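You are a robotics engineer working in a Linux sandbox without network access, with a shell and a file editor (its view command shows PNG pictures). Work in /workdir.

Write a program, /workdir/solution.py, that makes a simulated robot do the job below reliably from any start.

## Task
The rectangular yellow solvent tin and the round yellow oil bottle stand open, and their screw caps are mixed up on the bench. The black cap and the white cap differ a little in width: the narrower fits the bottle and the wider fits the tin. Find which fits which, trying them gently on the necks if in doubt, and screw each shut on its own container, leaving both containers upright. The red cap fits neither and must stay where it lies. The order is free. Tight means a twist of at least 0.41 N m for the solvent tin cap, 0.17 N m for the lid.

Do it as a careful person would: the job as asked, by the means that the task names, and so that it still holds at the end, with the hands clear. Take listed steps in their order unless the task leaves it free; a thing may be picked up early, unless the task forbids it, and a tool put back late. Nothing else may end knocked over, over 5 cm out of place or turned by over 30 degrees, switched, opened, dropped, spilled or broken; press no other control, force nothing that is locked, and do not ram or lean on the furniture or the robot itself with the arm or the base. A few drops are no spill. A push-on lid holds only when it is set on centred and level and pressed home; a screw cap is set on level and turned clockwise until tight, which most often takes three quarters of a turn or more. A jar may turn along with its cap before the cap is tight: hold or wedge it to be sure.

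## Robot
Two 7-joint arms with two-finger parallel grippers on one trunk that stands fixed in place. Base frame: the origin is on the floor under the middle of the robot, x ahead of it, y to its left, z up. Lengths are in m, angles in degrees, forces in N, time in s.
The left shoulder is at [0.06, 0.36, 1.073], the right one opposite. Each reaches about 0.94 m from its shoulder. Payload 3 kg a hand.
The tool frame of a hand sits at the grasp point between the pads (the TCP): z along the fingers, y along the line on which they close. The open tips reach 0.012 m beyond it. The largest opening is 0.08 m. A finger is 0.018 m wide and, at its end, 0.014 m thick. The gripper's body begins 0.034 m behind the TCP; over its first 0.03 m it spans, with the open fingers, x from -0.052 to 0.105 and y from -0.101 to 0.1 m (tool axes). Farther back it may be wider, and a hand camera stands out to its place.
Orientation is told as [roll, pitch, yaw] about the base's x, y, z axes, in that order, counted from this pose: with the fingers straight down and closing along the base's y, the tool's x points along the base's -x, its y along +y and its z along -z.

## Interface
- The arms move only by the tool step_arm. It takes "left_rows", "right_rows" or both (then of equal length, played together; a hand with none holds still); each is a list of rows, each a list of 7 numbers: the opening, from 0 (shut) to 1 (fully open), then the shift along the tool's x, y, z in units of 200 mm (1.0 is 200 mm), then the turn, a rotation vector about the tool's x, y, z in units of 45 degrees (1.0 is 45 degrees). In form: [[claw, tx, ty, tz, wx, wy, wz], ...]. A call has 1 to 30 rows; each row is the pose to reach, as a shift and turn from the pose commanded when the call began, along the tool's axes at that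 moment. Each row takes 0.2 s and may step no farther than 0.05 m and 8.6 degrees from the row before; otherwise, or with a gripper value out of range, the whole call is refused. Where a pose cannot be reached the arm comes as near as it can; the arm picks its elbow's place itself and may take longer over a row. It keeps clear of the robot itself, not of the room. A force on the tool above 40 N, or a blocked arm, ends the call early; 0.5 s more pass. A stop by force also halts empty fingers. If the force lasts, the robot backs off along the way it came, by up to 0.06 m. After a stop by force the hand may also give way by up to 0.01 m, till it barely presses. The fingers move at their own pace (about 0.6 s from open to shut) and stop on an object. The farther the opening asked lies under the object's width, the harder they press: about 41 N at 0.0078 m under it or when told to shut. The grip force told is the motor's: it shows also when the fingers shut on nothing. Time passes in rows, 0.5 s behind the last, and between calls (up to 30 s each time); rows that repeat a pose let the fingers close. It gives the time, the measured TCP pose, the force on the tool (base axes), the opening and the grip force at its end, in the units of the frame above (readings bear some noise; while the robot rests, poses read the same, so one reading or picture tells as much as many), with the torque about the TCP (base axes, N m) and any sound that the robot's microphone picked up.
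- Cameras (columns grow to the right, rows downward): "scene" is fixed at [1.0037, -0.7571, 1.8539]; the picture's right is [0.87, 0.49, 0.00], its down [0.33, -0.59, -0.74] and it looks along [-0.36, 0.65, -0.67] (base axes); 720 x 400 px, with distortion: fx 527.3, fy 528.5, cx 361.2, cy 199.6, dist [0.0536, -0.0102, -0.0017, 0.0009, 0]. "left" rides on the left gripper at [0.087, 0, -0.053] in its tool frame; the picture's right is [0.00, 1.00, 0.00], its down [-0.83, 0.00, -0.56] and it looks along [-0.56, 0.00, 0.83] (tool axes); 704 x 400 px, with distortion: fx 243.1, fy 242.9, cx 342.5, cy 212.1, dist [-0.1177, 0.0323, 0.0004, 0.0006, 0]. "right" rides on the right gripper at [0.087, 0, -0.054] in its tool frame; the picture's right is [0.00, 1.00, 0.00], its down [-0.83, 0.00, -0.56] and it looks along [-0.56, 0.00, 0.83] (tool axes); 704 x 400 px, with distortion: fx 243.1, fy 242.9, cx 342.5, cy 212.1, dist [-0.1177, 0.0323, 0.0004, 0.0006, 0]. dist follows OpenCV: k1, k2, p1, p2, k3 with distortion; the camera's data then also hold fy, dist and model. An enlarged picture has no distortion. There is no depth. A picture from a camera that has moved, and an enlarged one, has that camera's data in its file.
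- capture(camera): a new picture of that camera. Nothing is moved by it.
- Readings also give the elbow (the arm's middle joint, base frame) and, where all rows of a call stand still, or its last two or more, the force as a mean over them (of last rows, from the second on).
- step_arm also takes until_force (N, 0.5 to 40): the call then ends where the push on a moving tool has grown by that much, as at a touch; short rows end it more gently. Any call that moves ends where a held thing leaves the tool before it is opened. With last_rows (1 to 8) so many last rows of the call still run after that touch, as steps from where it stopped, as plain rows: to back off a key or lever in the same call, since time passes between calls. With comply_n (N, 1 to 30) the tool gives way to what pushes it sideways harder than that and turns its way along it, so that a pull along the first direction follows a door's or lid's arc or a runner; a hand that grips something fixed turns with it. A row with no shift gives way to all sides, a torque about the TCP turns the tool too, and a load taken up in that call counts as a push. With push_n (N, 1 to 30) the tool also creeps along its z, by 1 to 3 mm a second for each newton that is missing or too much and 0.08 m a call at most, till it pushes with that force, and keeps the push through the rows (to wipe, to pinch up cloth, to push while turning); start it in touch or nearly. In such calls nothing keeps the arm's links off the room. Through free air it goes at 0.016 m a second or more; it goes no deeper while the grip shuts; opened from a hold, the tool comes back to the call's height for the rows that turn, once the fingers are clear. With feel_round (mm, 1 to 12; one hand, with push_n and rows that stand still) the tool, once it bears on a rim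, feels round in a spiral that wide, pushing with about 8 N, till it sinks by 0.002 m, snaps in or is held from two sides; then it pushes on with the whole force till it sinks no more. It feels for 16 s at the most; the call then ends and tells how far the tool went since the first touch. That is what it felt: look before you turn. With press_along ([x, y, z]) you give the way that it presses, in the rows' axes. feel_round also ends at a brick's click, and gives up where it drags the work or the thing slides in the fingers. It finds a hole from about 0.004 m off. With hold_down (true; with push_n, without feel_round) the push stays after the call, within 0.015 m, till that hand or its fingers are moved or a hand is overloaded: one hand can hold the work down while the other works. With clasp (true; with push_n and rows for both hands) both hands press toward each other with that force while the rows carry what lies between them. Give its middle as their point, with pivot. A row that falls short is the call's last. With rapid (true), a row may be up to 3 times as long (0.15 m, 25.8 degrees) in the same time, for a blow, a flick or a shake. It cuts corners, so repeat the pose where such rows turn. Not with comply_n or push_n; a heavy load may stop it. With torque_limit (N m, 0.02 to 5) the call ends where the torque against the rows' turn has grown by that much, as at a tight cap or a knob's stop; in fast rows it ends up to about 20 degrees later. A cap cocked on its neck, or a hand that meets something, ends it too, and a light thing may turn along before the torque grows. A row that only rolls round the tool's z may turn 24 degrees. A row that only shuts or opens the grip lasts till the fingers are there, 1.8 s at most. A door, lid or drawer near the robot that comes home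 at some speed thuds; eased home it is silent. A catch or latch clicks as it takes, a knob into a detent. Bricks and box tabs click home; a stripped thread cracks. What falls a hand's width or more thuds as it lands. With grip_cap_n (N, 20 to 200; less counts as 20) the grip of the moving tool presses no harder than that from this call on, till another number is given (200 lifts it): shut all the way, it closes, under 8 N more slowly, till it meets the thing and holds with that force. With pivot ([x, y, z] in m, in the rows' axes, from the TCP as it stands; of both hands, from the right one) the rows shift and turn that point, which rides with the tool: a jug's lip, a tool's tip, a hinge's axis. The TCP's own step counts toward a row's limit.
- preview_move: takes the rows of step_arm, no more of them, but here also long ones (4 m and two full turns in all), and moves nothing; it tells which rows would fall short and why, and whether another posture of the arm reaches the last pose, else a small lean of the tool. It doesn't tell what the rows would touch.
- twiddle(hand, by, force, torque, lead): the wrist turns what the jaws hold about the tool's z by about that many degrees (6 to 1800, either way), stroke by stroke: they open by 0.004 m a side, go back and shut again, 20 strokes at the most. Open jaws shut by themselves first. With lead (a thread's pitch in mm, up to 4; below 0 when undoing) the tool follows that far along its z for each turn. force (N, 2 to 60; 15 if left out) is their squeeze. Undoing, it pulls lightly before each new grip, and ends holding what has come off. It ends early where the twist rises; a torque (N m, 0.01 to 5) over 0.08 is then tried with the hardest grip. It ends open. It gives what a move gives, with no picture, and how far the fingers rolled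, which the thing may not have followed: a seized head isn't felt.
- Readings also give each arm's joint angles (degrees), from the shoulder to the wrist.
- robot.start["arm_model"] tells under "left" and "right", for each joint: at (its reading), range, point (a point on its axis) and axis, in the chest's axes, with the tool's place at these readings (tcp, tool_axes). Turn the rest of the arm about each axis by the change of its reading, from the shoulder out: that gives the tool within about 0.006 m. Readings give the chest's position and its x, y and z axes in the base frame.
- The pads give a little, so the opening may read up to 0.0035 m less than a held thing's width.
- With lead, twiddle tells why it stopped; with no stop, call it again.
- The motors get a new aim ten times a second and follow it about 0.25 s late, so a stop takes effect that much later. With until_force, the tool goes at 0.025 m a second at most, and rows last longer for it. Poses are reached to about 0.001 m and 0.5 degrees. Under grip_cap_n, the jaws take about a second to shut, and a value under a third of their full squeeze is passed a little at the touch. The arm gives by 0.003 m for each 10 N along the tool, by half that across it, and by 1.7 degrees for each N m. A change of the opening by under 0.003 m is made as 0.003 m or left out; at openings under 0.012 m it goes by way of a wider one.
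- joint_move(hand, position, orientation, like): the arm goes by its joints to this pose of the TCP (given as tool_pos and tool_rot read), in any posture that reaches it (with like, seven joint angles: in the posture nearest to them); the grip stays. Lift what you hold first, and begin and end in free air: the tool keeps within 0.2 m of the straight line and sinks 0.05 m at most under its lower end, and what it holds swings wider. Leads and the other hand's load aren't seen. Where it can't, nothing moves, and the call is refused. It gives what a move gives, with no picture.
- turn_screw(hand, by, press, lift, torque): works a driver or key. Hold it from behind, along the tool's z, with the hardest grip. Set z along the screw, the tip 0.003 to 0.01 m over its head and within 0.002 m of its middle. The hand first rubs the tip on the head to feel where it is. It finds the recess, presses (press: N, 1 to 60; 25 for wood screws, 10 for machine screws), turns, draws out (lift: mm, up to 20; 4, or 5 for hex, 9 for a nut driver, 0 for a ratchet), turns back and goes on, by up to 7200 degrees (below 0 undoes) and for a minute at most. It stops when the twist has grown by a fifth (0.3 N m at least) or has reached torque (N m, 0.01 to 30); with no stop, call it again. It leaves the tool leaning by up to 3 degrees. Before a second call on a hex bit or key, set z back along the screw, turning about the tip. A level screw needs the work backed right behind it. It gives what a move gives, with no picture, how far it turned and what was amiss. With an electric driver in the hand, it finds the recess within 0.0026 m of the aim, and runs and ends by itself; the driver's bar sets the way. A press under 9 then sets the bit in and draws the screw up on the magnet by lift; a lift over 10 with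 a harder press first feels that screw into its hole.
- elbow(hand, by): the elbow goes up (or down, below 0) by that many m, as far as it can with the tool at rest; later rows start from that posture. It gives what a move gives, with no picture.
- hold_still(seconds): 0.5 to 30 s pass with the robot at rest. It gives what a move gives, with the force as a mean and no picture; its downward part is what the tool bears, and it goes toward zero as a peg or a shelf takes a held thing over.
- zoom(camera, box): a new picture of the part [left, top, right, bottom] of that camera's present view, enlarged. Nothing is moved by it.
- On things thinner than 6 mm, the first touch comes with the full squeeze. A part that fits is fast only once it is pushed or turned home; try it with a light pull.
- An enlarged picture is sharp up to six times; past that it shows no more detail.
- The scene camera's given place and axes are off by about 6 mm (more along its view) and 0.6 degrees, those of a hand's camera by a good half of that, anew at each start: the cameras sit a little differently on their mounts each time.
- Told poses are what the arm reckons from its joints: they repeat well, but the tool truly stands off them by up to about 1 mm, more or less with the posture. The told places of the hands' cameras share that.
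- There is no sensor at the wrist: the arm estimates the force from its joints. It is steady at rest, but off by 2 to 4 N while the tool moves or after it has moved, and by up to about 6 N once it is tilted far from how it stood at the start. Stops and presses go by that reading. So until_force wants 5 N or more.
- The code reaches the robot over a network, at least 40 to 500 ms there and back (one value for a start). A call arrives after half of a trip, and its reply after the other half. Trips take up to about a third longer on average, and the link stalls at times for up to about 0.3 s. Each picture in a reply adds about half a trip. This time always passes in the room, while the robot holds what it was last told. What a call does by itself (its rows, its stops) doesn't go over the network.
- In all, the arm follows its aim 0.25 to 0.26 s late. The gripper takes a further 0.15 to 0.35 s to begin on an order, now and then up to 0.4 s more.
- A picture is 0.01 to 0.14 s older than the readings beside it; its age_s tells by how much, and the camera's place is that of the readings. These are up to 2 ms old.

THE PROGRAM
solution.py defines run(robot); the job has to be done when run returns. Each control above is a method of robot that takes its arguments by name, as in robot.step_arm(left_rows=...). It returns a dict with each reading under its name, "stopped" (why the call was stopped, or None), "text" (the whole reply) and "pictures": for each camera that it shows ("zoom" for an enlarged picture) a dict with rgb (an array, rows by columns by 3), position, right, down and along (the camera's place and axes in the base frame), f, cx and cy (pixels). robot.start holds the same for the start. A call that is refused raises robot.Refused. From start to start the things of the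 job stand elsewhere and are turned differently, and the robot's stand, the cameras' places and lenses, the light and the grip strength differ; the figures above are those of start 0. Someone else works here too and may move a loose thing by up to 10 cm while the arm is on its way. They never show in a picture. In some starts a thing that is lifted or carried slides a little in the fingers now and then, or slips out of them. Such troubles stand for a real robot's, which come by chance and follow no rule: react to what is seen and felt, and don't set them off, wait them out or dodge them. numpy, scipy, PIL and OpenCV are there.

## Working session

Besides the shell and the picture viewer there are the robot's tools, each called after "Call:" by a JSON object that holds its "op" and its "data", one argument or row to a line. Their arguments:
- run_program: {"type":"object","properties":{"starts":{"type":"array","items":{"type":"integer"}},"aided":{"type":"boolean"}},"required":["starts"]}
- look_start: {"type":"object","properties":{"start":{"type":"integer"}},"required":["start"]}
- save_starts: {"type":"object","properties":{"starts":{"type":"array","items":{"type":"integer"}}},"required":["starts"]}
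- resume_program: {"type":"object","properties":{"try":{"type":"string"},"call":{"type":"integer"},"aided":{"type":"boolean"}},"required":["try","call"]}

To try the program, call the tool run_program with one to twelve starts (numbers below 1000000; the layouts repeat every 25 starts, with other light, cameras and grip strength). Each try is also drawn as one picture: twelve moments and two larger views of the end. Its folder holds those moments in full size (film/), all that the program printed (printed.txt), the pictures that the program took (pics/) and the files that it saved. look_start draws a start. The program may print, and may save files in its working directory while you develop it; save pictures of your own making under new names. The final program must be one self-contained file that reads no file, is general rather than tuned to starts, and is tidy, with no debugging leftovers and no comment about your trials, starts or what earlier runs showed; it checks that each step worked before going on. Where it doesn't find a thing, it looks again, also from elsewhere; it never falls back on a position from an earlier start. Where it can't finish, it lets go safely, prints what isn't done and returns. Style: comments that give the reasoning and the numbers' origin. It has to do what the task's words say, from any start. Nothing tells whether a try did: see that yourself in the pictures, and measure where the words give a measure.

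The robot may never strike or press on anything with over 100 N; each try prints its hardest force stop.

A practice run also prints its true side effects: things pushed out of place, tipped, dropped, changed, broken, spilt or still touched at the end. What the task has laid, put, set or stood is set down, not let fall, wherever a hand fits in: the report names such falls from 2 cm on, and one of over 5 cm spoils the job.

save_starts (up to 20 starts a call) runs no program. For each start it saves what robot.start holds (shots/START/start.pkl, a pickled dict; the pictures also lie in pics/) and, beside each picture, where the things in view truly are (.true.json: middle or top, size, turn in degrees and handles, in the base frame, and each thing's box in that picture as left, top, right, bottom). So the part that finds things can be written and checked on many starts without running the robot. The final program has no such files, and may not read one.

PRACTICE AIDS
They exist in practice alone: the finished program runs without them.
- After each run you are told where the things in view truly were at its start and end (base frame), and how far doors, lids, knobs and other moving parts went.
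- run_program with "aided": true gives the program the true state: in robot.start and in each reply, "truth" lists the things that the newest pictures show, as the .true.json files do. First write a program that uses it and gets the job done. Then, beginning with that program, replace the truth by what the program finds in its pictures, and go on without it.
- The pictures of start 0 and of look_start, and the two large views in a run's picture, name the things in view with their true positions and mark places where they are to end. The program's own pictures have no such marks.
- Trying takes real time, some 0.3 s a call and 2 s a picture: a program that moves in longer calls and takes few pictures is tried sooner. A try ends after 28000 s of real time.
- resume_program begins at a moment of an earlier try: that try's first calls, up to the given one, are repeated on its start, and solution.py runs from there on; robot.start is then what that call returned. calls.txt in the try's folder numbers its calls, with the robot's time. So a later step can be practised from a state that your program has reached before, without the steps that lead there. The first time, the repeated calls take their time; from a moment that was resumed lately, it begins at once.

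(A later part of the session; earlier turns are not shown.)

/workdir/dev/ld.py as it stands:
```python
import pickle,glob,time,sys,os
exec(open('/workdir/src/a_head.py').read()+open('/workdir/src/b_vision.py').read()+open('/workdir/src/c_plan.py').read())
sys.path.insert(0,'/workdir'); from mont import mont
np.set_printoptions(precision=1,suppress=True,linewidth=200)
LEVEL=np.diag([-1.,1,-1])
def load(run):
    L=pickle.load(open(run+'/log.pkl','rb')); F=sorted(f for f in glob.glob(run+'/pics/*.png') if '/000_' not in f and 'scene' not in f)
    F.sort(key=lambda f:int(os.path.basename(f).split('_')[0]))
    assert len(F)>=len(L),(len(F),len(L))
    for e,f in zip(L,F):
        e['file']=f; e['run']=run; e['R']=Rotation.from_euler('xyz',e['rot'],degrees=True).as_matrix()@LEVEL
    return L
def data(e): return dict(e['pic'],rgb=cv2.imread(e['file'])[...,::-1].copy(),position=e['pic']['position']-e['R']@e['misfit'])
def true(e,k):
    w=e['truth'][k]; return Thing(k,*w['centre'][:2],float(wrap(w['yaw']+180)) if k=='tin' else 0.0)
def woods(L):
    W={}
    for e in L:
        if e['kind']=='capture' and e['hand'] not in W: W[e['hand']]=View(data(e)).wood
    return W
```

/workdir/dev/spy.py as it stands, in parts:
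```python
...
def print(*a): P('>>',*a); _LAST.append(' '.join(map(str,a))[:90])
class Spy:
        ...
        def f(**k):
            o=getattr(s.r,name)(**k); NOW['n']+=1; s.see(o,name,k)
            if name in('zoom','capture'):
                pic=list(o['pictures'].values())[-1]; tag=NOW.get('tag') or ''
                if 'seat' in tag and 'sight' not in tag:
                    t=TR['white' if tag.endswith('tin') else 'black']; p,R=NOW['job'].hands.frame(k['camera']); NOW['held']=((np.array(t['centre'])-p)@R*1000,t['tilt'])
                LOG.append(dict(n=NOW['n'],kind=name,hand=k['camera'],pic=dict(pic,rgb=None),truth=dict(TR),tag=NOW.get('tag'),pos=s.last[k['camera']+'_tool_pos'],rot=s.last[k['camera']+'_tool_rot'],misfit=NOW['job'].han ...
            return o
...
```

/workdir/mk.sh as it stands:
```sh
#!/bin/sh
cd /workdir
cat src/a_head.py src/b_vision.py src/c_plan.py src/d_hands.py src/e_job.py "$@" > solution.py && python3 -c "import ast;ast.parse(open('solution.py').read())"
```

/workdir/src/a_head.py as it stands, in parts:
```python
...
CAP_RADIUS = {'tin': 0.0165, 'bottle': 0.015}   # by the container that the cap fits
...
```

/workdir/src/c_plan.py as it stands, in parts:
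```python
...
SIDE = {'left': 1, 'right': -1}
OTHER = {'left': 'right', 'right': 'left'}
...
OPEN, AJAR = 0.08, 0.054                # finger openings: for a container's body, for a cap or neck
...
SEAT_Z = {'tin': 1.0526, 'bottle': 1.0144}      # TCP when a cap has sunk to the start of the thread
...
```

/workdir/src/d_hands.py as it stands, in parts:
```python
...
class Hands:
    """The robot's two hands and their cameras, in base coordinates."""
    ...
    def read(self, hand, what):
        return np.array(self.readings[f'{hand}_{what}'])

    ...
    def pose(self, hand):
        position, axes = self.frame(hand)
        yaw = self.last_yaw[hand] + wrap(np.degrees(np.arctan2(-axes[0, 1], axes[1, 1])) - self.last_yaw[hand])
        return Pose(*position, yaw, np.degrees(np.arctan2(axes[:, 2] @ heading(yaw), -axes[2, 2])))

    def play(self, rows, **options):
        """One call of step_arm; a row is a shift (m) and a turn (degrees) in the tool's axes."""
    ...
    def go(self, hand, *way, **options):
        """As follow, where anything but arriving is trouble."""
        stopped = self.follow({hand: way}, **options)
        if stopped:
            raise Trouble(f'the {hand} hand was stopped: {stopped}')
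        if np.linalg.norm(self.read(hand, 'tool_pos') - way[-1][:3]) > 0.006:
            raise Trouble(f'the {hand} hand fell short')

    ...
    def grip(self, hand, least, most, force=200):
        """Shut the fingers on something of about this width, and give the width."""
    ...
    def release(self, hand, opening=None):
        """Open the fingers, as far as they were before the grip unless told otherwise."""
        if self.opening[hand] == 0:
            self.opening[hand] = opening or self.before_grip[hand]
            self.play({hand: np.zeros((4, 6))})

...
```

```bash
cd /workdir; cut -c1-330 runs/014_start6/printed.txt | head -90; ls runs/014_start6 runs/014_start6/film; cat dev/t3.py; sed -n 295,305p src/c_plan.py
```

```text
   10 #7 survey tin:4.5,1.0,-1° bot:2.5,-0.0 whi:0.7,1.7 bla:-1.0,3.5 red:-0.7,1.4
   13 #9    sight l tin ('1.7,0.7,-1°', 'r11.85') 0.98 1.00
   15 #11    sight l tin ('1.1,1.4,-1°', 'r11.88') 1.00 1.00
   18 #13    sight l tin ('0.4,1.5,-1°', 'r11.95') 1.00 1.00
   18 #13   calib left tin [ 2.3  1.  -3.2] res 0.09 0.8,0.5,-1°
   24 #16    sight r bottle ('3.1,-3.6', 'r11.13') 0.98 1.00
   26 #18    sight r bottle ('5.0,-0.4', 'r11.15') 0.98 1.00
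   29 #20    sight r bottle ('4.2,3.6', 'r11.14') 0.95 0.96
   29 #20   calib right bottle [-1.  -1.5 -6.6] res 0.20 0.1,0.5
   34 #23    sight r white ('0.3,0.8', 'r16.21') 0.80 0.99
   40 #26    sight l black ('-0.4,2.0', 'r14.79') 0.93 1.00
the black cap is 29.6 mm wide and goes on the bottle, the white cap is 32.4 mm wide and goes on the tin
   55 #34 survey tin:0.8,0.5,-1° bot:0.1,0.5 whi:0.3,0.8 bla:-0.4,2.0 red:-1.2,-0.0
   55 #34 PLAN 2s Ltin>(0.70,-0.00,-89) [r tin -75 c0.0]
   55 #34 SHIFT Ltin>(0.70,-0.00,-89)
   61 #37    sight l tin ('0.6,0.9,0°', 'r11.65') 1.00 1.00
   61 #37    look tin 2.3,0.7,0° 0.90
   72 #44    grip left 0.0612 [ 37.3  39.6 -15.3  69.1  10.   72.5  37.4] [ 28.2  21.8 126.6]
   72 #44   took tin 0.0612 36.5
   85 #49    touch +4.2 [ 3.1  1.9 -0.8]
   89 #54    sight l tin ('1.2,1.5,1°', 'r11.63') 0.88 0.83
   89 #54    look tin 1.0,1.2,1° 0.93
   94 #55 CLOSE [r tin -75 c0.0]
  102 #59    sight r tin ('-0.5,0.9,-1°', 'r11.53') 1.00 1.00
  102 #59    look tin -0.7,3.3,-1° 0.91
  108 #62    sight r tin ('-0.6,1.1,-1°', 'r11.53') 1.00 1.00
  110 #64    sight r tin ('-0.4,0.9,-1°', 'r11.52') 1.00 1.00
  113 #66    sight r tin ('-0.4,0.2,-1°', 'r11.47') 1.00 1.00
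  113 #66   calib right tin [-1.1 -1.2 -6. ] res 0.20 -0.2,0.8,-1°
  117 #69    sight r tin ('-0.3,1.1,-1°', 'r11.62') 0.93 1.00
  128 #71    grip left 0.0612 [   2.7   29.2   18.   106.7   92.3   47.2 -132.3] [ 28.1  32.4 131.1]
  133 #74    sight r white ('0.8,0.5', 'r16.34') 0.78 0.94
  142 #77    sight r white ('-0.6,1.0', 'r16.27') 0.75 0.89
  151 #83   took white 0.0319 37.1
  160 #88    sight r tin ('0.0,0.1,-1°', 'r11.55') 1.00 1.00
  169 #96    touch +14.5 [0.9 0.3 2.7]
  178 #104    touch +14.6 [-0.7  0.7  0.3]
  186 #111    touch +9.2 [-0.1 -1.2 -0.9]
  186 #111   seated [ 0.   0.  13.2] 0.85 z 1.0524 (array([-1.9, -0.1,  7.2]), 0)
Starting over: row 1 steps farther than a row can; nothing moved
  336 #212 survey tin:2.7,2.3,0° bot:0.1,0.5 bla:-0.4,2.0 red:-1.5,4.0
  336 #212 PLAN 0s [l tin 60 c0.1]
  336 #212 CLOSE [l tin 60 c0.1]
  343 #215    look tin -1.5,-1.0,1° 0.93
  359 #219    grip right 0.0612 [   3.5   22.7   24.8  115.9  120.2   32.9 -147.6] [ 24.8 -31.4 133.6]
  449 #286 !MOVED tin [0.653, 0.015, 0.952] -141.0 -> [0.651, 0.011, 0.955] -142.0 tilt 4 since 444.7 [0.6794, 0.0484, 1.0545] [0.6209, -0.0127, 0.9764]
Starting over: row 2 steps farther than a row can; nothing moved
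  458 #290 !MOVED tin [0.651, 0.012, 0.955] -142.0 -> [0.656, 0.015, 0.951] -141.0 tilt 0 since 456.3 [0.4806, 0.4503, 1.199] [0.6211, -0.0125, 0.9763]
  478 #300 survey tin:1.5,2.5,0° bot:0.1,0.5 bla:-0.4,2.0 red:-1.0,1.7
  478 #300 PLAN 1s Rtin>(0.66,0.03,+36) [l tin 75 c0.0]
  478 #300 SHIFT Rtin>(0.66,0.03,+36)
  482 #302    look tin 2.3,1.7,0° 0.89
  493 #309    grip right 0.0612 [ 10.1  34.   29.   81.9 -16.5  68.3   2.2] [ 28.6 -27.9 129.5]
  493 #309   took tin 0.0612 37.2
  499 #312    touch +3.8 [ 0.8 -0.8  2.3]
  504 #316    look tin 1.3,3.0,0° 0.91
  508 #317 CLOSE [l tin 75 c0.0]
  515 #320    look tin 0.0,-0.8,0° 0.92
  530 #324    grip right 0.0612 [   3.    25.    21.2  113.2   98.6   43.8 -136.3] [ 26.1 -32.  132.7]
Starting over: row 1 steps farther than a row can; nothing moved
  600 #374 survey tin:1.5,1.7,0° bot:0.1,0.5 bla:-0.4,2.0 red:-0.5,2.5
  600 #374 PLAN 0s [l tin 56 c0.1]
  600 #374 CLOSE [l tin 56 c0.1]
  608 #377    look tin -1.0,-0.8,0° 0.92
  623 #381    grip right 0.0612 [   4.3   21.5   25.6  117.1  130.3   29.9 -153.3] [ 24.2 -31.1 134. ]
  704 #442 !MOVED tin [0.645, 0.015, 0.951] -141.0 -> [0.64, 0.017, 0.953] -139.0 tilt 2 since 700.1 [0.6774, 0.045, 1.055] [0.612, -0.0066, 0.9757]
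  704 #442 !MOVED white [0.666, 0.033, 1.041] 114.0 -> [0.658, 0.035, 1.044] 115.0 tilt 2 since 700.1 [0.6774, 0.045, 1.055] [0.612, -0.0066, 0.9757]
  706 #443 !MOVED tin [0.64, 0.017, 0.953] -139.0 -> [0.644, 0.015, 0.952] -141.0 tilt 0 since 704.1 [0.6735, 0.0423, 1.053] [0.616, -0.0078, 0.9748]
  706 #443 !MOVED white [0.658, 0.035, 1.044] 115.0 -> [0.665, 0.032, 1.042] 114.0 tilt 0 since 704.1 [0.6735, 0.0423, 1.053] [0.616, -0.0078, 0.9748]
  722 #454 !MOVED tin [0.646, 0.014, 0.952] -141.0 -> [0.641, 0.014, 0.954] -140.0 tilt 2 since 718.0 [0.6762, 0.0488, 1.0539] [0.6134, -0.0098, 0.9754]
  722 #454 !MOVED white [0.667, 0.031, 1.042] 113.0 -> [0.659, 0.029, 1.045] 114.0 tilt 2 since 718.0 [0.6762, 0.0488, 1.0539] [0.6134, -0.0098, 0.9754]
  728 #458 !MOVED white [0.661, 0.027, 1.045] 114.0 -> [0.667, 0.025, 1.042] 112.0 tilt 1 since 726.5 [0.6691, 0.0436, 1.0501] [0.616, -0.0124, 0.9755]
Starting over: the left hand shut to 26 mm, not on what it was meant to take
  731 #459 !MOVED tin [0.644, 0.01, 0.952] -143.0 -> [0.641, 0.013, 0.952] -141.0 tilt 0 since 728.4 [0.6694, 0.0441, 1.0499] [0.6136, -0.0092, 0.9751]
  731 #459 !MOVED white [0.667, 0.025, 1.042] 112.0 -> [0.663, 0.03, 1.042] 113.0 tilt 0 since 728.4 [0.6694, 0.0441, 1.0499] [0.6136, -0.0092, 0.9751]
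  756 #472 survey tin:1.5,2.0,0° bot:0.1,0.5 bla:-0.4,2.0 red:-0.7,6.2
  756 #472 PLAN 1s Rtin>(0.64,0.03,+36) [l tin 75 c0.0]
  756 #472 SHIFT Rtin>(0.64,0.03,+36)
  760 #474    look tin 2.8,2.0,-2° 0.89
  771 #481    grip right 0.0616 [ 10.5  31.1  28.1  86.1 -15.2  66.4   4. ] [ 27.5 -28.1 130.6]
  771 #481   took tin 0.0616 36.7
  772 #482 !MOVED white [0.662, 0.03, 1.041] 113.0 -> [0.662, 0.029, 1.057] 113.0 tilt 0 since 770.7 [0.4805, 0.4495, 1.1993] [0.6436, 0.0143, 1.0363]
  775 #483 !MOVED white [0.662, 0.029, 1.057] 113.0 -> [0.645, 0.049, 1.056] 150.0 tilt 0 since 772.2 [0.4805, 0.4496, 1.1993] [0.64, 0.0257, 1.0355]
  778 #484 !MOVED white [0.645, 0.049, 1.056] 150.0 -> [0.645, 0.048, 1.042] 151.0 tilt 0 since 775.1 [0.4804, 0.4496, 1.1994] [0.6403, 0.0245, 1.0207]
  779 #485    touch +3.8 [-1.8  0.8 -1.7]
  784 #489    look tin 1.0,1.7,0° 0.93
  788 #490 CLOSE [l tin 75 c0.0]
  794 #493    look tin 0.0,-0.0,0° 0.91
  809 #497    grip right 0.0612 [   4.4   22.6   19.9  116.7  100.6   45.4 -138.1] [ 25.  -31.7 133.5]
Starting over: row 1 steps farther than a row can; nothing moved
runs/014_start6:
calls.txt
film
film.png
log.pkl
pics
printed.txt
solution.py

runs/014_start6/film:
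00_0s.png
01_55s.png
02_90s.png
03_151s.png
04_219s.png
05_339s.png
06_464s.png
07_671s.png
08_788s.png
09_970s.png
10_1139s.png
11_1396s.png
exec(open('dev/ld.py').read())
L=load(sys.argv[1]); k=sys.argv[2]; last=None; ims=[]
for e in L:
    t=e['truth'].get(k)
    if t and (t['centre'],t['tilt'])!=last: last=(t['centre'],t['tilt']); print(e['n'],t['t'],t['centre'],t['yaw'],t['tilt'],t['foot_top_z'],e['tag'][-30:],e['pos'])
    if str(e['n']) in sys.argv[3:]: ims.append(e['file'])
if ims: mont([cv2.imread(f) for f in ims],'v/a.png',2,1)
        start, end = np.array([thing.x, thing.y]), np.array([goal.x, goal.y])
        yaws = (thing.yaw, thing.yaw + wrap(goal.yaw - thing.yaw))
        corners = [start, end] + [np.array([self.edge + x, y]) for x in (0.05, 0.12, 0.19)
                                  for y in {start[1], end[1], (start[1] + end[1]) / 2}]
        found = []
        for lift, corner, yaw in product((LOW, HIGH), corners, set(yaws)):
            way = tuple((*xy, BENCH + lift, a) for xy, a in ((start, yaws[0]), (corner, yaw), (end, yaws[1])))
            motions = [Haul(thing.name, part) for part in (way, way[:1], way[2:])]
            rooms = [map(self.fixed_room, motions)] + [[gap(m, t) for m in motions] for t in besides(world, thing.name)]
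            # Where it stands tight at either end, it has only to get no nearer on the way.
            room = min(during if during < min(ends) - 0.002 else max(during, 2 * TIGHT) for during, *ends in rooms)
```

```bash
cd /workdir; sed -n 90,215p runs/014_start6/calls.txt | cut -c1-220; python3 dev/t3.py runs/014_start6 tin | head -30
```

```text
90 162.7 s step_arm
91 163.6 s step_arm
92 164.4 s step_arm
93 165.4 s step_arm
94 166.3 s step_arm
95 168.0 s step_arm
96 169.3 s step_arm
97 170.2 s step_arm
98 171.1 s step_arm
99 172.0 s step_arm
100 172.8 s step_arm
101 173.7 s step_arm
102 174.6 s step_arm
103 176.3 s step_arm
104 177.7 s step_arm
105 178.6 s step_arm
106 179.6 s step_arm
107 180.4 s step_arm
108 181.3 s step_arm
109 182.2 s step_arm
110 184.3 s step_arm
111 185.6 s step_arm
112 191.3 s step_arm
113 193.8 s step_arm
114 195.3 s step_arm
115 196.2 s step_arm
116 197.1 s step_arm
117 198.0 s step_arm
118 198.9 s step_arm
119 200.8 s step_arm
120 205.4 s step_arm
121 207.3 s step_arm
122 208.8 s step_arm
123 209.7 s step_arm
124 210.5 s step_arm
125 211.4 s step_arm
126 212.3 s step_arm
127 214.2 s step_arm
128 218.8 s step_arm
129 220.7 s step_arm
130 222.2 s step_arm
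131 223.1 s step_arm
132 224.9 s step_arm
133 230.3 s step_arm
134 232.8 s step_arm
135 234.5 s step_arm
136 235.3 s step_arm
137 236.2 s step_arm
138 237.1 s step_arm
139 238.0 s step_arm
140 239.8 s step_arm
141 242.9 s step_arm
142 244.0 s step_arm
143 245.2 s step_arm
144 246.3 s step_arm
145 247.5 s step_arm
146 248.6 s step_arm
147 249.8 s step_arm
148 250.9 s step_arm
149 252.1 s step_arm
150 253.2 s step_arm
151 254.3 s step_arm
152 255.4 s step_arm
153 256.6 s step_arm
154 257.8 s step_arm
155 258.9 s step_arm
156 259.9 s step_arm
157 261.1 s step_arm
158 262.1 s step_arm
159 263.3 s step_arm
160 264.4 s step_arm
161 265.6 s step_arm
162 267.5 s step_arm
163 269.1 s step_arm
164 271.0 s step_arm
165 272.1 s step_arm
166 273.2 s step_arm
167 274.3 s step_arm
168 275.4 s step_arm
169 276.5 s step_arm
170 277.6 s step_arm
171 278.9 s step_arm
172 280.1 s step_arm
173 281.1 s step_arm
174 282.2 s step_arm
175 283.4 s step_arm
176 284.4 s step_arm
177 285.6 s step_arm
178 286.6 s step_arm
179 287.8 s step_arm
180 288.9 s step_arm
181 289.9 s step_arm
182 291.1 s step_arm
183 292.1 s step_arm
184 293.4 s step_arm
185 294.5 s step_arm
186 295.6 s step_arm
187 296.8 s step_arm
188 297.9 s step_arm
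189 299.1 s step_arm
190 300.3 s step_arm
191 301.4 s step_arm
192 302.5 s step_arm
193 303.7 s step_arm
194 304.8 s step_arm
195 306.0 s step_arm
196 307.2 s step_arm
197 308.4 s step_arm
198 309.4 s step_arm
199 311.3 s step_arm
200 312.5 s step_arm
201 316.0 s step_arm
202 317.8 s step_arm
203 320.1 s step_arm
204 322.4 s step_arm
205 325.5 s joint_move
206 328.3 s step_arm
207 328.4 s capture
208 328.7 s capture
209 331.3 s step_arm
210 331.5 s capture
211 331.8 s capture
212 335.5 s step_arm
213 338.7 s joint_move
214 342.7 s step_arm
215 342.9 s capture
2 2.2 [0.719, 0.023, 0.951] 15.0 0 [0.86, 1.043] /survey [0.6396, 0.4201, 1.2712]
53 89.0 [0.699, 0.0, 0.951] -75.0 0 [0.86, 1.043] /shift/look:left:tin [0.6996, -0.0009, 1.1366]
73 132.8 [0.699, 0.0, 0.952] -75.0 0 [0.86, 1.043] /close/take/look:right:white [0.6504, -0.2047, 1.1368]
77 142.1 [0.7, 0.001, 0.952] -75.0 0 [0.86, 1.043] /close/take/sight:right:white [0.6508, -0.2054, 0.929]
88 160.3 [0.699, 0.001, 0.951] -75.0 0 [0.86, 1.043] seat:right:tin/sight:right:tin [0.6922, 0.0276, 1.0982]
89 160.3 [0.699, 0.001, 0.952] -75.0 0 [0.86, 1.043] /close/seat:right:tin [0.6922, 0.0276, 1.0982]
207 328.3 [0.664, 0.021, 0.951] -120.0 0 [0.86, 1.043] /survey [0.6395, 0.4205, 1.2709]
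295 469.9 [0.656, 0.015, 0.951] -141.0 0 [0.86, 1.043] /survey [0.6394, 0.4202, 1.2703]
316 504.3 [0.66, 0.022, 0.951] -105.0 0 [0.86, 1.043] /shift/look:right:tin [0.6599, 0.0243, 1.1374]
369 592.0 [0.656, 0.022, 0.951] -124.0 0 [0.86, 1.043] /survey [0.6398, 0.42, 1.2704]
467 748.8 [0.641, 0.013, 0.951] -141.0 0 [0.86, 1.043] /survey [0.6396, 0.4205, 1.2693]
489 783.9 [0.639, 0.022, 0.951] -104.0 0 [0.86, 1.043] /shift/look:right:tin [0.6403, 0.0247, 1.1368]
544 874.1 [0.635, 0.022, 0.951] -125.0 0 [0.86, 1.043] /survey [0.64, 0.4211, 1.2694]
630 1011.0 [0.621, 0.018, 0.951] -138.0 0 [0.86, 1.043] /survey [0.6401, 0.4194, 1.27]
652 1047.2 [0.638, 0.023, 0.951] -105.0 0 [0.86, 1.043] /shift/look:right:tin [0.6398, 0.0249, 1.1364]
702 1135.1 [0.634, 0.021, 0.951] -123.0 0 [0.86, 1.043] /survey [0.6406, 0.4193, 1.2711]
785 1273.1 [0.618, 0.014, 0.951] -141.0 0 [0.86, 1.043] /survey [0.64, 0.4192, 1.2717]
804 1306.8 [0.618, -0.004, 0.951] -105.0 0 [0.86, 1.043] /shift/look:right:tin [0.6192, 0.0002, 1.1371]
```

View /workdir/runs/014_start6/film.png

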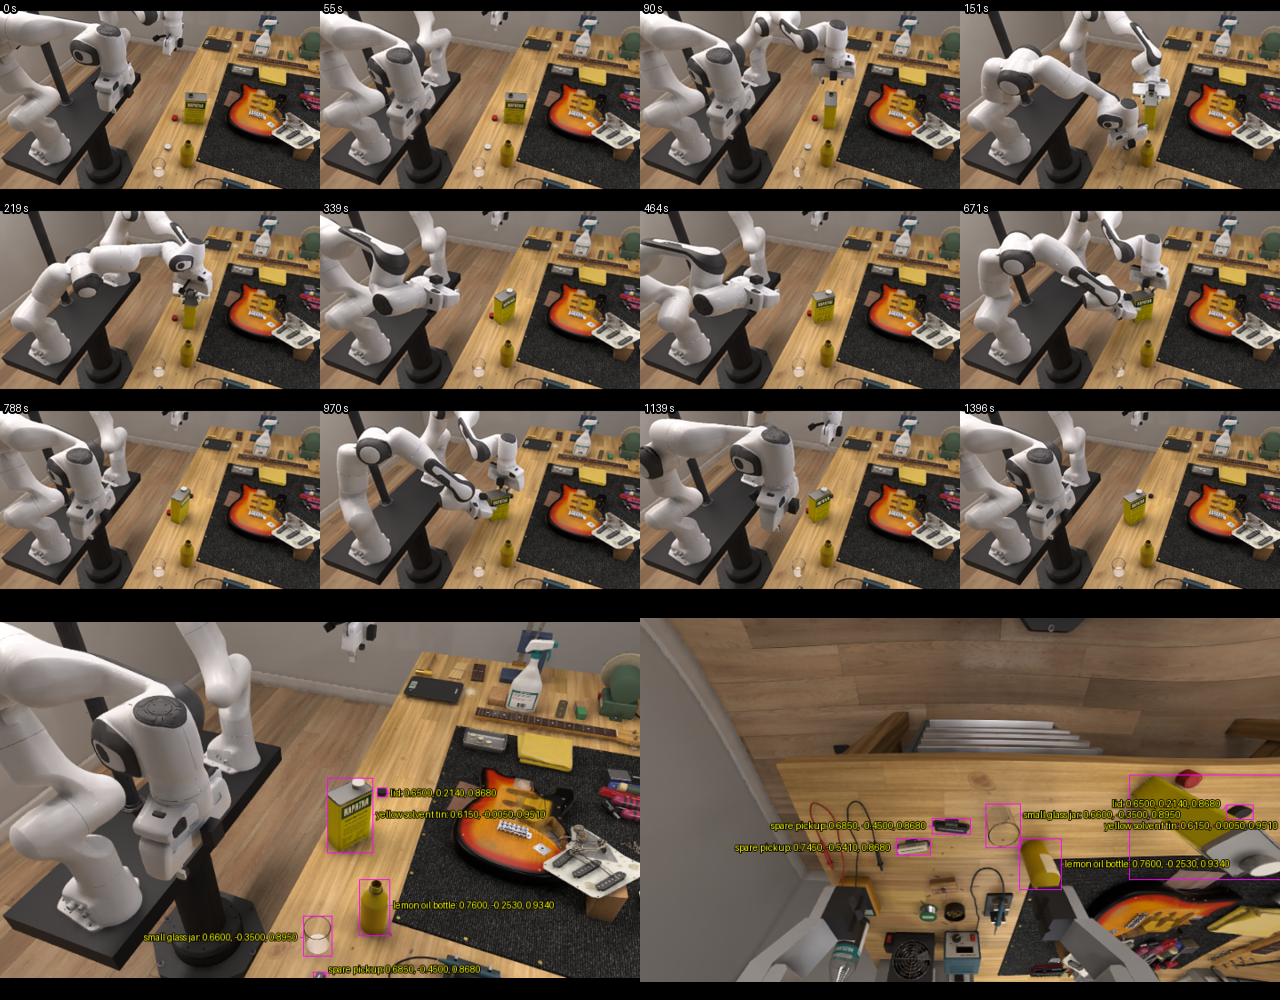

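```bash
cd /workdir; cat > dev/r1.py <<'EOF'

def run(robot):
    np.set_printoptions(precision=2,suppress=True,linewidth=200)
    H=Hands.__new__(Hands); H.robot=robot; H.readings=robot.start; H.opening={'left':0.0,'right':0.0}; H.before_grip={'left':OPEN,'right':AJAR}; H.last_yaw={'left':-75,'right':105}
    hand='right'
    def tr():
        o=robot.capture(camera='scene')
        return [(t['name'][:6],t['centre'],t['yaw'],t['tilt']) for t in o['truth'] if 'solvent' in t['name']]
    def st(): print('%.0f'%H.pose(hand).yaw,'T',H.read('right','wrist_torque'),H.read('left','wrist_torque'),'F',H.read('right','ft_force').round(0),H.read('left','ft_force').round(0),H.read('left','opening'),H.read('left','finger_force'),'%.1f'%H.pose('left').yaw,tr())
    st()
    turn=H.pose(hand)._replace(yaw=135,z=SEAT_Z['tin'],pitch=0)
    for s in range(2):
        for i in range(12):
            H.play({hand:np.outer([2.5,5],[0,0,0,0,0,1])}); st()
        H.release(hand,0.045); H.go(hand,turn); st(); H.grip(hand,0.02,0.04); st()
EOF
./mk.sh dev/r1.py
```

```text
(no output)
```

Call:
{"op": "resume_program", "data": {
  "try": "014_start6",
  "call": 140,
  "aided": true
}}

```text
start 6: the program ran to its end; ended at 287 s after 59 calls; force stops 0; side effects: solvent tin is still touched; solvent tin/cap is still touched; picture: runs/015_start6/film.png
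truly, at the start (base frame, m): yellow solvent tin middle [0.719, 0.023, 0.951], turned 15.0 degrees; lemon oil bottle middle [0.76, -0.253, 0.934], turned -178.0 degrees; lid middle [0.65, 0.214, 0.868], turned -90.0 degrees; lid middle [0.62, -0.006, 0.871], turned -90.0 degrees; small glass jar middle [0.66, -0.35, 0.895], turned -90.0 degrees; solvent tin cap middle [0.65, -0.206, 0.867], turned -90.0 degrees; spare pickup middle [0.685, -0.45, 0.868], turned -98.0 degrees
truly, at the end (base frame, m): yellow solvent tin middle [0.698, 0.001, 0.951], turned -76.0 degrees; lemon oil bottle middle [0.76, -0.253, 0.934], turned -178.0 degrees; solvent tin cap middle [0.692, 0.028, 1.041], turned 178.0 degrees; lid middle [0.62, -0.006, 0.871], turned -90.0 degrees; lid middle [0.65, 0.214, 0.868], turned -90.0 degrees; brown canvas cloth middle [0.898, 0.273, 0.866], its own corners [[0.866, 0.355, 0.866], [0.85, 0.205, 0.866], [0.928, 0.193, 0.866], [0.942, 0.341, 0.866]], 100% lying open; guitar body middle [1.033, 0.191, 0.893], turned -90.0 degrees; small glass jar middle [0.66, -0.35, 0.895], turned -90.0 degrees
truly, parts that move: second tool chest drawer slides from 0 (shut) to 375 (open) mm: 0 at the start, 0 to 0 on the way, 0 at the end; third tool chest drawer slides from 0 (shut) to 375 (open) mm: 0 at the start, 0 to 0 on the way, 0 at the end
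0.05 -0.01 -1.09] F [-0. -1.  1.] [4. 2. 0.] 0.0612 36.5 -77.2 [('yellow', [0.698, 0.001, 0.951], -77.0, 0), ('solven', [0.692, 0.028, 1.041], 177.0, 0)]
126 T [-0.3  -0.06  0.74] [ 0.   -0.16 -1.18] F [-3.  1.  2.] [4. 1. 0.] 0.0612 36.4 -77.3 [('yellow', [0.697, 0.001, 0.952], -77.0, 0), ('solven', [0.691, 0.027, 1.042], 177.0, 0)]
121 T [-0.23 -0.03  0.81] [ 0.01 -0.03 -1.3 ] F [-1. -1.  1.] [4. 1. 1.] 0.0612 36.8 -77.5 [('yellow', [0.697, 0.001, 0.951], -78.0, 0), ('solven', [0.691, 0.028, 1.041], 176.0, 0)]
116 T [-0.12  0.01  0.76] [ 0.12 -0.05 -1.22] F [-0. -0.  1.] [3. 1. 1.] 0.0612 36.8 -77.4 [('yellow', [0.697, 0.001, 0.951], -77.0, 0), ('solven', [0.691, 0.027, 1.041], 176.0, 0)]
111 T [-0.2  -0.03  0.66] [ 0.1  -0.16 -1.11] F [-0.  0.  1.] [3. 1. 1.] 0.0612 36.5 -77.3 [('yellow', [0.697, 0.001, 0.951], -77.0, 0), ('solven', [0.691, 0.028, 1.041], 177.0, 0)]
106 T [-0.22  0.13  0.55] [ 0.03 -0.04 -1.1 ] F [ 1.  2. -0.] [2. 1. 1.] 0.0612 37.2 -77.3 [('yellow', [0.697, 0.001, 0.952], -77.0, 0), ('solven', [0.691, 0.027, 1.042], 177.0, 0)]
101 T [-0.31  0.23  0.53] [ 0.09 -0.12 -1.04] F [1. 1. 1.] [3. 1. 1.] 0.0612 36.9 -77.1 [('yellow', [0.698, 0.001, 0.952], -77.0, 0), ('solven', [0.692, 0.027, 1.041], 177.0, 0)]
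96 T [-0.21  0.17  0.76] [ 0.05 -0.13 -1.18] F [ 0. -0.  1.] [3. 1. 1.] 0.0612 36.5 -77.5 [('yellow', [0.697, 0.001, 0.951], -77.0, 0), ('solven', [0.691, 0.028, 1.041], 176.0, 0)]
91 T [-0.37  0.21  0.82] [ 0.04 -0.12 -1.28] F [0. 2. 0.] [3. 1. 1.] 0.0612 36.5 -77.6 [('yellow', [0.697, 0.001, 0.951], -78.0, 0), ('solven', [0.691, 0.027, 1.041], 176.0, 0)]
86 T [-0.46  0.38  0.65] [ 0.15 -0.06 -1.07] F [2. 1. 0.] [2. 1. 1.] 0.0612 36.8 -77.2 [('yellow', [0.697, 0.001, 0.951], -77.0, 0), ('solven', [0.691, 0.028, 1.041], 177.0, 0)]
81 T [-0.68  0.41  0.52] [ 0.14  0.02 -1.01] F [0. 1. 1.] [4. 2. 2.] 0.0612 36.5 -77.1 [('yellow', [0.698, 0.001, 0.952], -77.0, 0), ('solven', [0.692, 0.028, 1.042], 177.0, 0)]
76 T [-0.61  0.31  0.66] [ 0.09 -0.04 -1.06] F [ 1. -0.  0.] [4. 2. 1.] 0.0612 36.6 -77.1 [('yellow', [0.698, 0.001, 0.952], -77.0, 0), ('solven', [0.692, 0.028, 1.042], 177.0, 0)]
135 T [-0.39  0.05  0.02] [ 0.09 -0.05 -0.47] F [1. 0. 1.] [4. 2. 0.] 0.0612 36.5 -76.1 [('yellow', [0.698, 0.001, 0.951], -76.0, 0), ('solven', [0.692, 0.028, 1.041], 178.0, 0)]
135 T [-0.22  0.1  -0.03] [ 0.11 -0.04 -0.49] F [ 0. -1.  0.] [4. 2. 0.] 0.0612 36.3 -76.1 [('yellow', [0.698, 0.001, 0.951], -76.0, 0), ('solven', [0.692, 0.028, 1.041], 178.0, 0)]
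```

```bash
cd /workdir; cut -c1-210 runs/015_start6/printed.txt
```

```text
134 T [-0.23  0.18 -0.01] [-0.05 -0.09 -0.29] F [-1. -1.  1.] [ 3.  1. -1.] 0.0612 36.4 -76.2 [('yellow', [0.699, 0.001, 0.951], -76.0, 0), ('solven', [0.692, 0.028, 1.042], -150.0, 0)]
129 T [-0.43  0.24  0.03] [ 0.07 -0.08 -0.29] F [0. 0. 0.] [ 3.  0. -1.] 0.0612 36.7 -76.2 [('yellow', [0.699, 0.001, 0.951], -76.0, 0), ('solven', [0.692, 0.028, 1.042], -155.0, 0)]
125 T [-0.23  0.32  0.13] [ 0.06 -0.04 -0.48] F [ 1. -0.  0.] [ 3.  1. -1.] 0.0612 37.1 -76.5 [('yellow', [0.698, 0.001, 0.951], -76.0, 0), ('solven', [0.692, 0.028, 1.042], -159.0, 0)]
120 T [-0.26  0.23  0.2 ] [ 0.09 -0.05 -0.61] F [-1.  0.  1.] [ 4.  0. -1.] 0.0612 35.8 -76.6 [('yellow', [0.698, 0.001, 0.951], -76.0, 0), ('solven', [0.692, 0.028, 1.042], -164.0, 0)]
115 T [-0.29  0.36  0.39] [-0.07 -0.09 -0.76] F [0. 0. 1.] [ 3.  1. -1.] 0.0612 36.8 -76.9 [('yellow', [0.698, 0.001, 0.952], -77.0, 0), ('solven', [0.692, 0.028, 1.042], -169.0, 0)]
111 T [-0.25  0.28  0.56] [-0.03 -0.09 -0.89] F [-0. -1.  0.] [ 3.  1. -1.] 0.0612 36.9 -77.2 [('yellow', [0.698, 0.001, 0.952], -77.0, 0), ('solven', [0.692, 0.028, 1.042], -173.0, 0)]
105 T [-0.33  0.31  0.51] [ 0.04 -0.07 -1.01] F [-0. -1.  1.] [ 3.  1. -0.] 0.0612 36.5 -77.3 [('yellow', [0.698, 0.001, 0.951], -77.0, 0), ('solven', [0.692, 0.028, 1.042], -177.0, 0)]
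101 T [-0.29  0.16  0.66] [ 0.04 -0.03 -1.09] F [-0. -1.  2.] [ 4.  0. -0.] 0.0612 36.6 -77.4 [('yellow', [0.698, 0.001, 0.952], -77.0, 0), ('solven', [0.692, 0.028, 1.042], 180.0, 0)]
96 T [-0.15  0.13  0.8 ] [-0.07 -0.07 -1.14] F [ 1. -2.  1.] [ 3.  0. -1.] 0.0612 36.6 -77.5 [('yellow', [0.697, 0.001, 0.952], -77.0, 0), ('solven', [0.692, 0.028, 1.042], 176.0, 0)]
91 T [-0.23  0.09  0.74] [-0.01 -0.04 -1.2 ] F [ 1. -1. -0.] [ 3. -0.  0.] 0.0612 36.7 -77.5 [('yellow', [0.697, 0.001, 0.952], -77.0, 0), ('solven', [0.691, 0.028, 1.042], 176.0, 0)]
86 T [-0.26  0.06  0.58] [ 0.08 -0.01 -0.96] F [-1. -0.  0.] [ 4. -1.  1.] 0.0612 36.4 -77.3 [('yellow', [0.698, 0.001, 0.952], -77.0, 0), ('solven', [0.692, 0.028, 1.042], 177.0, 0)]
80 T [-0.17 -0.05  0.46] [ 0.04 -0.03 -0.91] F [-1. -2.  0.] [3. 1. 1.] 0.0612 36.8 -77.2 [('yellow', [0.698, 0.001, 0.952], -77.0, 0), ('solven', [0.692, 0.028, 1.042], 177.0, 0)]
75 T [-0.3   0.16  0.57] [ 0.12  0.09 -1.07] F [-1. -1. -0.] [5. 2. 1.] 0.0612 36.7 -77.3 [('yellow', [0.698, 0.001, 0.952], -77.0, 0), ('solven', [0.692, 0.028, 1.042], 177.0, 0)]
135 T [-0.18  0.14  0.02] [ 0.1  -0.08 -0.45] F [-0.  0.  1.] [2. 2. 1.] 0.0612 36.8 -76.1 [('yellow', [0.699, 0.001, 0.951], -76.0, 0), ('solven', [0.692, 0.028, 1.041], 178.0, 0)]
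135 T [-0.18  0.13  0.05] [ 0.12 -0.05 -0.44] F [0. 0. 1.] [3. 2. 0.] 0.0612 36.2 -76.1 [('yellow', [0.698, 0.001, 0.951], -76.0, 0), ('solven', [0.692, 0.028, 1.041], 178.0, 0)]
131 T [-0.09  0.02  0.65] [ 0.05 -0.01 -1.09] F [-0. -1.  1.] [4. 2. 0.] 0.0612 36.5 -77.2 [('yellow', [0.698, 0.001, 0.951], -77.0, 0), ('solven', [0.692, 0.028, 1.041], 177.0, 0)]
126 T [-0.3  -0.06  0.74] [ 0.   -0.16 -1.18] F [-3.  1.  2.] [4. 1. 0.] 0.0612 36.4 -77.3 [('yellow', [0.697, 0.001, 0.952], -77.0, 0), ('solven', [0.691, 0.027, 1.042], 177.0, 0)]
121 T [-0.23 -0.03  0.81] [ 0.01 -0.03 -1.3 ] F [-1. -1.  1.] [4. 1. 1.] 0.0612 36.8 -77.5 [('yellow', [0.697, 0.001, 0.951], -78.0, 0), ('solven', [0.691, 0.028, 1.041], 176.0, 0)]
116 T [-0.12  0.01  0.76] [ 0.12 -0.05 -1.22] F [-0. -0.  1.] [3. 1. 1.] 0.0612 36.8 -77.4 [('yellow', [0.697, 0.001, 0.951], -77.0, 0), ('solven', [0.691, 0.027, 1.041], 176.0, 0)]
111 T [-0.2  -0.03  0.66] [ 0.1  -0.16 -1.11] F [-0.  0.  1.] [3. 1. 1.] 0.0612 36.5 -77.3 [('yellow', [0.697, 0.001, 0.951], -77.0, 0), ('solven', [0.691, 0.028, 1.041], 177.0, 0)]
106 T [-0.22  0.13  0.55] [ 0.03 -0.04 -1.1 ] F [ 1.  2. -0.] [2. 1. 1.] 0.0612 37.2 -77.3 [('yellow', [0.697, 0.001, 0.952], -77.0, 0), ('solven', [0.691, 0.027, 1.042], 177.0, 0)]
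101 T [-0.31  0.23  0.53] [ 0.09 -0.12 -1.04] F [1. 1. 1.] [3. 1. 1.] 0.0612 36.9 -77.1 [('yellow', [0.698, 0.001, 0.952], -77.0, 0), ('solven', [0.692, 0.027, 1.041], 177.0, 0)]
96 T [-0.21  0.17  0.76] [ 0.05 -0.13 -1.18] F [ 0. -0.  1.] [3. 1. 1.] 0.0612 36.5 -77.5 [('yellow', [0.697, 0.001, 0.951], -77.0, 0), ('solven', [0.691, 0.028, 1.041], 176.0, 0)]
91 T [-0.37  0.21  0.82] [ 0.04 -0.12 -1.28] F [0. 2. 0.] [3. 1. 1.] 0.0612 36.5 -77.6 [('yellow', [0.697, 0.001, 0.951], -78.0, 0), ('solven', [0.691, 0.027, 1.041], 176.0, 0)]
86 T [-0.46  0.38  0.65] [ 0.15 -0.06 -1.07] F [2. 1. 0.] [2. 1. 1.] 0.0612 36.8 -77.2 [('yellow', [0.697, 0.001, 0.951], -77.0, 0), ('solven', [0.691, 0.028, 1.041], 177.0, 0)]
81 T [-0.68  0.41  0.52] [ 0.14  0.02 -1.01] F [0. 1. 1.] [4. 2. 2.] 0.0612 36.5 -77.1 [('yellow', [0.698, 0.001, 0.952], -77.0, 0), ('solven', [0.692, 0.028, 1.042], 177.0, 0)]
76 T [-0.61  0.31  0.66] [ 0.09 -0.04 -1.06] F [ 1. -0.  0.] [4. 2. 1.] 0.0612 36.6 -77.1 [('yellow', [0.698, 0.001, 0.952], -77.0, 0), ('solven', [0.692, 0.028, 1.042], 177.0, 0)]
135 T [-0.39  0.05  0.02] [ 0.09 -0.05 -0.47] F [1. 0. 1.] [4. 2. 0.] 0.0612 36.5 -76.1 [('yellow', [0.698, 0.001, 0.951], -76.0, 0), ('solven', [0.692, 0.028, 1.041], 178.0, 0)]
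135 T [-0.22  0.1  -0.03] [ 0.11 -0.04 -0.49] F [ 0. -1.  0.] [4. 2. 0.] 0.0612 36.3 -76.1 [('yellow', [0.698, 0.001, 0.951], -76.0, 0), ('solven', [0.692, 0.028, 1.041], 178.0, 0)]
```

```bash
cd /workdir; grep -h "screwed\|seated\|CLOSE" runs/013*/printed.txt runs/014_start[0-4]/printed.txt runs/014_start[78]/printed.txt | cut -c1-420 | head -60
```

```text
  140 #70 CLOSE [r tin -76 c0.0]
  220 #107   seated [ 0.  0. 14.] 0.59 z 1.0526
  296 #145   screwed 271 0.50 0.47 0.55 0.58 0.50 0.55 0.68 0.65 0.78
  442 #210 CLOSE [l bot 75 c0.0]
  473 #223 CLOSE [l bot 75 c0.0]
  549 #258   seated [ 0.   0.  14.8] 0.57 z 1.0137
  650 #312   screwed 306 0.30 0.39 0.40
   92 #54 CLOSE [l bot 75 c0.0]
  180 #96 CLOSE [l bot 75 c0.0]
  255 #135   seated [ 0.   0.  14.4] 0.71 z 1.0129
  321 #170   screwed 274 0.35 0.30 0.33 0.29 0.36 0.30 0.45
Not done: the tin is not screwed shut
   90 #50 CLOSE [l bot 75 c0.0]
  169 #93   seated [ 0.   0.  15.8] 0.91 z 1.0138 (array([ 0.5, -0.2,  8.1]), 0)
  354 #201 CLOSE [l bot 75 c0.1]
  477 #272 CLOSE [l bot 75 c0.3]
  626 #362 CLOSE [l bot 75 c0.2]
  697 #391 CLOSE [l bot 60 c0.1]
  774 #425 CLOSE [l bot 75 c0.0]
  850 #457 CLOSE [l bot 75 c0.0]
  879 #470 CLOSE [l bot 75 c0.0]
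  907 #483 CLOSE [l bot 75 c0.0]
Not done: the tin is not screwed shut; the bottle is not screwed shut; the bottle is not back in its place
  141 #76 CLOSE [l bot 75 c0.0]
  203 #111   seated [ 0.   0.  14.8] 0.91 z 1.0135 (array([ 0. , -0.3,  6.9]), 0)
  368 #229 CLOSE [l bot 75 c0.2]
  442 #266 CLOSE [l bot 75 c0.2]
  565 #344 CLOSE [l bot 75 c0.0]
  696 #431 CLOSE [l bot 75 c0.0]
  773 #465 CLOSE [l bot 75 c0.2]
  857 #509 CLOSE [l bot 75 c0.5]
  957 #569 CLOSE [l bot 75 c0.5]
 1053 #625 CLOSE [l bot 75 c0.5]
Not done: the tin is not screwed shut; the bottle is not screwed shut; the bottle is not back in its place
  100 #52 CLOSE [l bot 75 c0.2]
  184 #94   seated [ 0.  0. 14.] 0.91 z 1.0135 (array([-1.1, -0.4,  6.6]), 0)
  269 #133   screwed 60:0.02 120:0.03 179:-0.07 225:-0.01 239:-0.01 271:0.19 274:0.00 277:-0.14 279:-0.13 281:0.07 282:-0.01 284:-0.03 286:-0.14 289:-0.17 291:-0.15 293:0.11 298:0.53 299:0.46
  442 #203 CLOSE [l tin 75 c0.0]
  522 #241   seated [ 0.   0.  14.4] 0.68 z 1.0524 (array([-0.6, -0.5,  8.2]), 0)
  727 #355 CLOSE [l tin 75 c0.2]
  865 #428 CLOSE [l tin 75 c0.0]
 1016 #510 CLOSE [l tin 75 c0.2]
 1082 #547   screwed 2:-0.23 4:-0.24 5:-0.06 7:-0.11 9:-0.09 12:-0.45 14:0.00 15:-0.35 17:-0.13 19:0.12 20:-0.06 22:-0.01 23:0.11 24:-0.10 26:-0.13 28:-0.12 29:-0.21 31:0.08 33:0.02 35:0.09 36:0.28 37:0.78 39:0.77 42:0.75
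  106 #51 CLOSE [r tin -75 c0.5]
  189 #90   seated [ 0.   0.  14.6] 0.58 z 1.0530 (array([-0.3,  0.1,  8.4]), 0)
  342 #176 CLOSE [r tin -100 c0.1]
  487 #253 CLOSE [r tin -75 c0.0]
  630 #328 CLOSE [r tin -75 c0.0]
  744 #391 CLOSE [r tin -100 c0.5]
  810 #427   screwed 2:0.03 3:-0.07 6:0.00 8:-0.11 10:0.06 12:-0.14 14:-0.12 16:-0.12 19:-0.13 21:0.00 22:0.10 24:-0.06 26:0.07 27:0.01 29:-0.06 31:-0.06 34:-0.15 36:-0.25 39:-0.36 42:-0.01 44:0.21 45:0.67 47:0.85 50:0.93
  933 #486 CLOSE [l bot 90 c0.5]
 1009 #523   seated [ 0.  0. 15.] 0.96 z 1.0129 (array([-0.6,  0.8,  7.2]), 0)
Not done: the bottle is not screwed shut; the bottle is not back in its place
  100 #53 CLOSE [l bot 75 c0.4]
  130 #66 CLOSE [l bot 75 c0.5]
  232 #114 CLOSE [l bot 75 c0.5]
  312 #152   seated [ 0.  0. 15.] 0.86 z 1.0136 (array([-0.8,  0.4,  6.4]), 0)
  384 #188   screwed 60:0.35 62:0.43 65:0.27 67:0.11 120:0.24 123:0.22 126:0.11 180:0.28 182:0.17 241:0.20 243:0.30 246:0.45 248:0.30 250:0.15 258:0.23 259:0.50 262:0.44
Not done: the tin is not screwed shut
   87 #52 CLOSE [l bot 75 c0.0]
```

```bash
cd /workdir; cat > dev/r1.py <<'EOF'

def run(robot):
    np.set_printoptions(precision=2,suppress=True,linewidth=200)
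    H=Hands.__new__(Hands); H.robot=robot; H.readings=robot.start; H.opening={'left':0.0,'right':0.0}; H.before_grip={'left':AJAR,'right':AJAR}; H.last_yaw={'left':0,'right':0}
    holder=max(SIDE,key=lambda h:H.read(h,'opening')); hand=OTHER[holder]
    name='tin' if H.pose(hand).z>1.03 else 'bottle'
    F=open('out.txt','w',buffering=1)
    def tr():
        o=robot.capture(camera='scene')
        return [(t['yaw']) for t in o['truth'] if t['name'] in('lid','solvent tin cap') and t['centre'][2]>0.99]
    turn=H.pose(hand)._replace(pitch=0)
    def st(tag,cam=True):
        r=H.read(holder,'tool_pos')-turn[:3]; f=H.read(holder,'ft_force')
        print(tag,'%.0f'%(turn.yaw-H.pose(hand).yaw),'turn %.2f'%H.read(hand,'wrist_torque')[2],'hold %.2f %.2f'%(H.read(holder,'wrist_torque')[2],H.read(holder,'wrist_torque')[2]+np.cross(r,f)[2]),f.round(1),H.read(hand,'finger_force'),tr() if cam else '',[l for l in H.readings['text'].split('\n') if 'crack' in l],file=F)
    st('s'); w=2*CAP_RADIUS[name]
    for s in range(8):
        H.release(hand,w+0.012) if s else 0; H.go(hand,turn); st('open',0); H.grip(hand,0.02,0.04,22 if s<6 else 200); st('grip',0)
        for i in range(2 if s<3 else 10):
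            H.play({hand:np.outer(np.linspace(0,30,6)[1:] if s<3 else [6],[0,0,0,0,0,1])},**({} if s or i else {'push_n':5})); st(s,i%2)
EOF
./mk.sh dev/r1.py
```

```text
(no output)
```

Call:
{"op": "resume_program", "data": {
  "try": "014_start4",
  "call": 152,
  "aided": true
}}

```text
start 4: the program ran to its end; ended at 440 s after 108 calls; force stops 0; side effects: lemon oil is still touched; lemon oil/cap is still touched; picture: runs/016_start4/film.png
truly, at the start (base frame, m): yellow solvent tin middle [0.81, 0.087, 0.951], turned -88.0 degrees; lemon oil bottle middle [0.753, -0.023, 0.934], turned -100.0 degrees; solvent tin cap middle [0.7, -0.171, 0.867], turned -90.0 degrees; lid middle [0.7, 0.249, 0.868], turned -90.0 degrees; small glass jar middle [0.71, -0.4, 0.895], turned -90.0 degrees; lid middle [0.67, 0.029, 0.871], turned -90.0 degrees
truly, at the end (base frame, m): yellow solvent tin middle [0.81, 0.087, 0.951], turned -88.0 degrees; lemon oil bottle middle [0.731, 0.0, 0.934], turned -98.0 degrees; lid middle [0.731, 0.0, 1.004], turned -20.0 degrees; lid middle [0.67, 0.029, 0.871], turned -90.0 degrees; solvent tin cap middle [0.7, -0.171, 0.867], turned -90.0 degrees; brown canvas cloth middle [0.948, 0.223, 0.866], its own corners [[0.916, 0.305, 0.866], [0.9, 0.155, 0.866], [0.978, 0.143, 0.866], [0.992, 0.291, 0.866]], 100% lying open; guitar body middle [1.083, 0.141, 0.893], turned -90.0 degrees; small glass jar middle [0.71, -0.4, 0.895], turned -90.0 degrees; top tool chest drawer middle [0.799, -0.33, 0.692], slid to 0.0 (shut 0.0, open 0.375)
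truly, parts that move: top tool chest drawer slides from 0 (shut) to 375 (open) mm: 0 at the start, 0 to 0 on the way, 0 at the end
```

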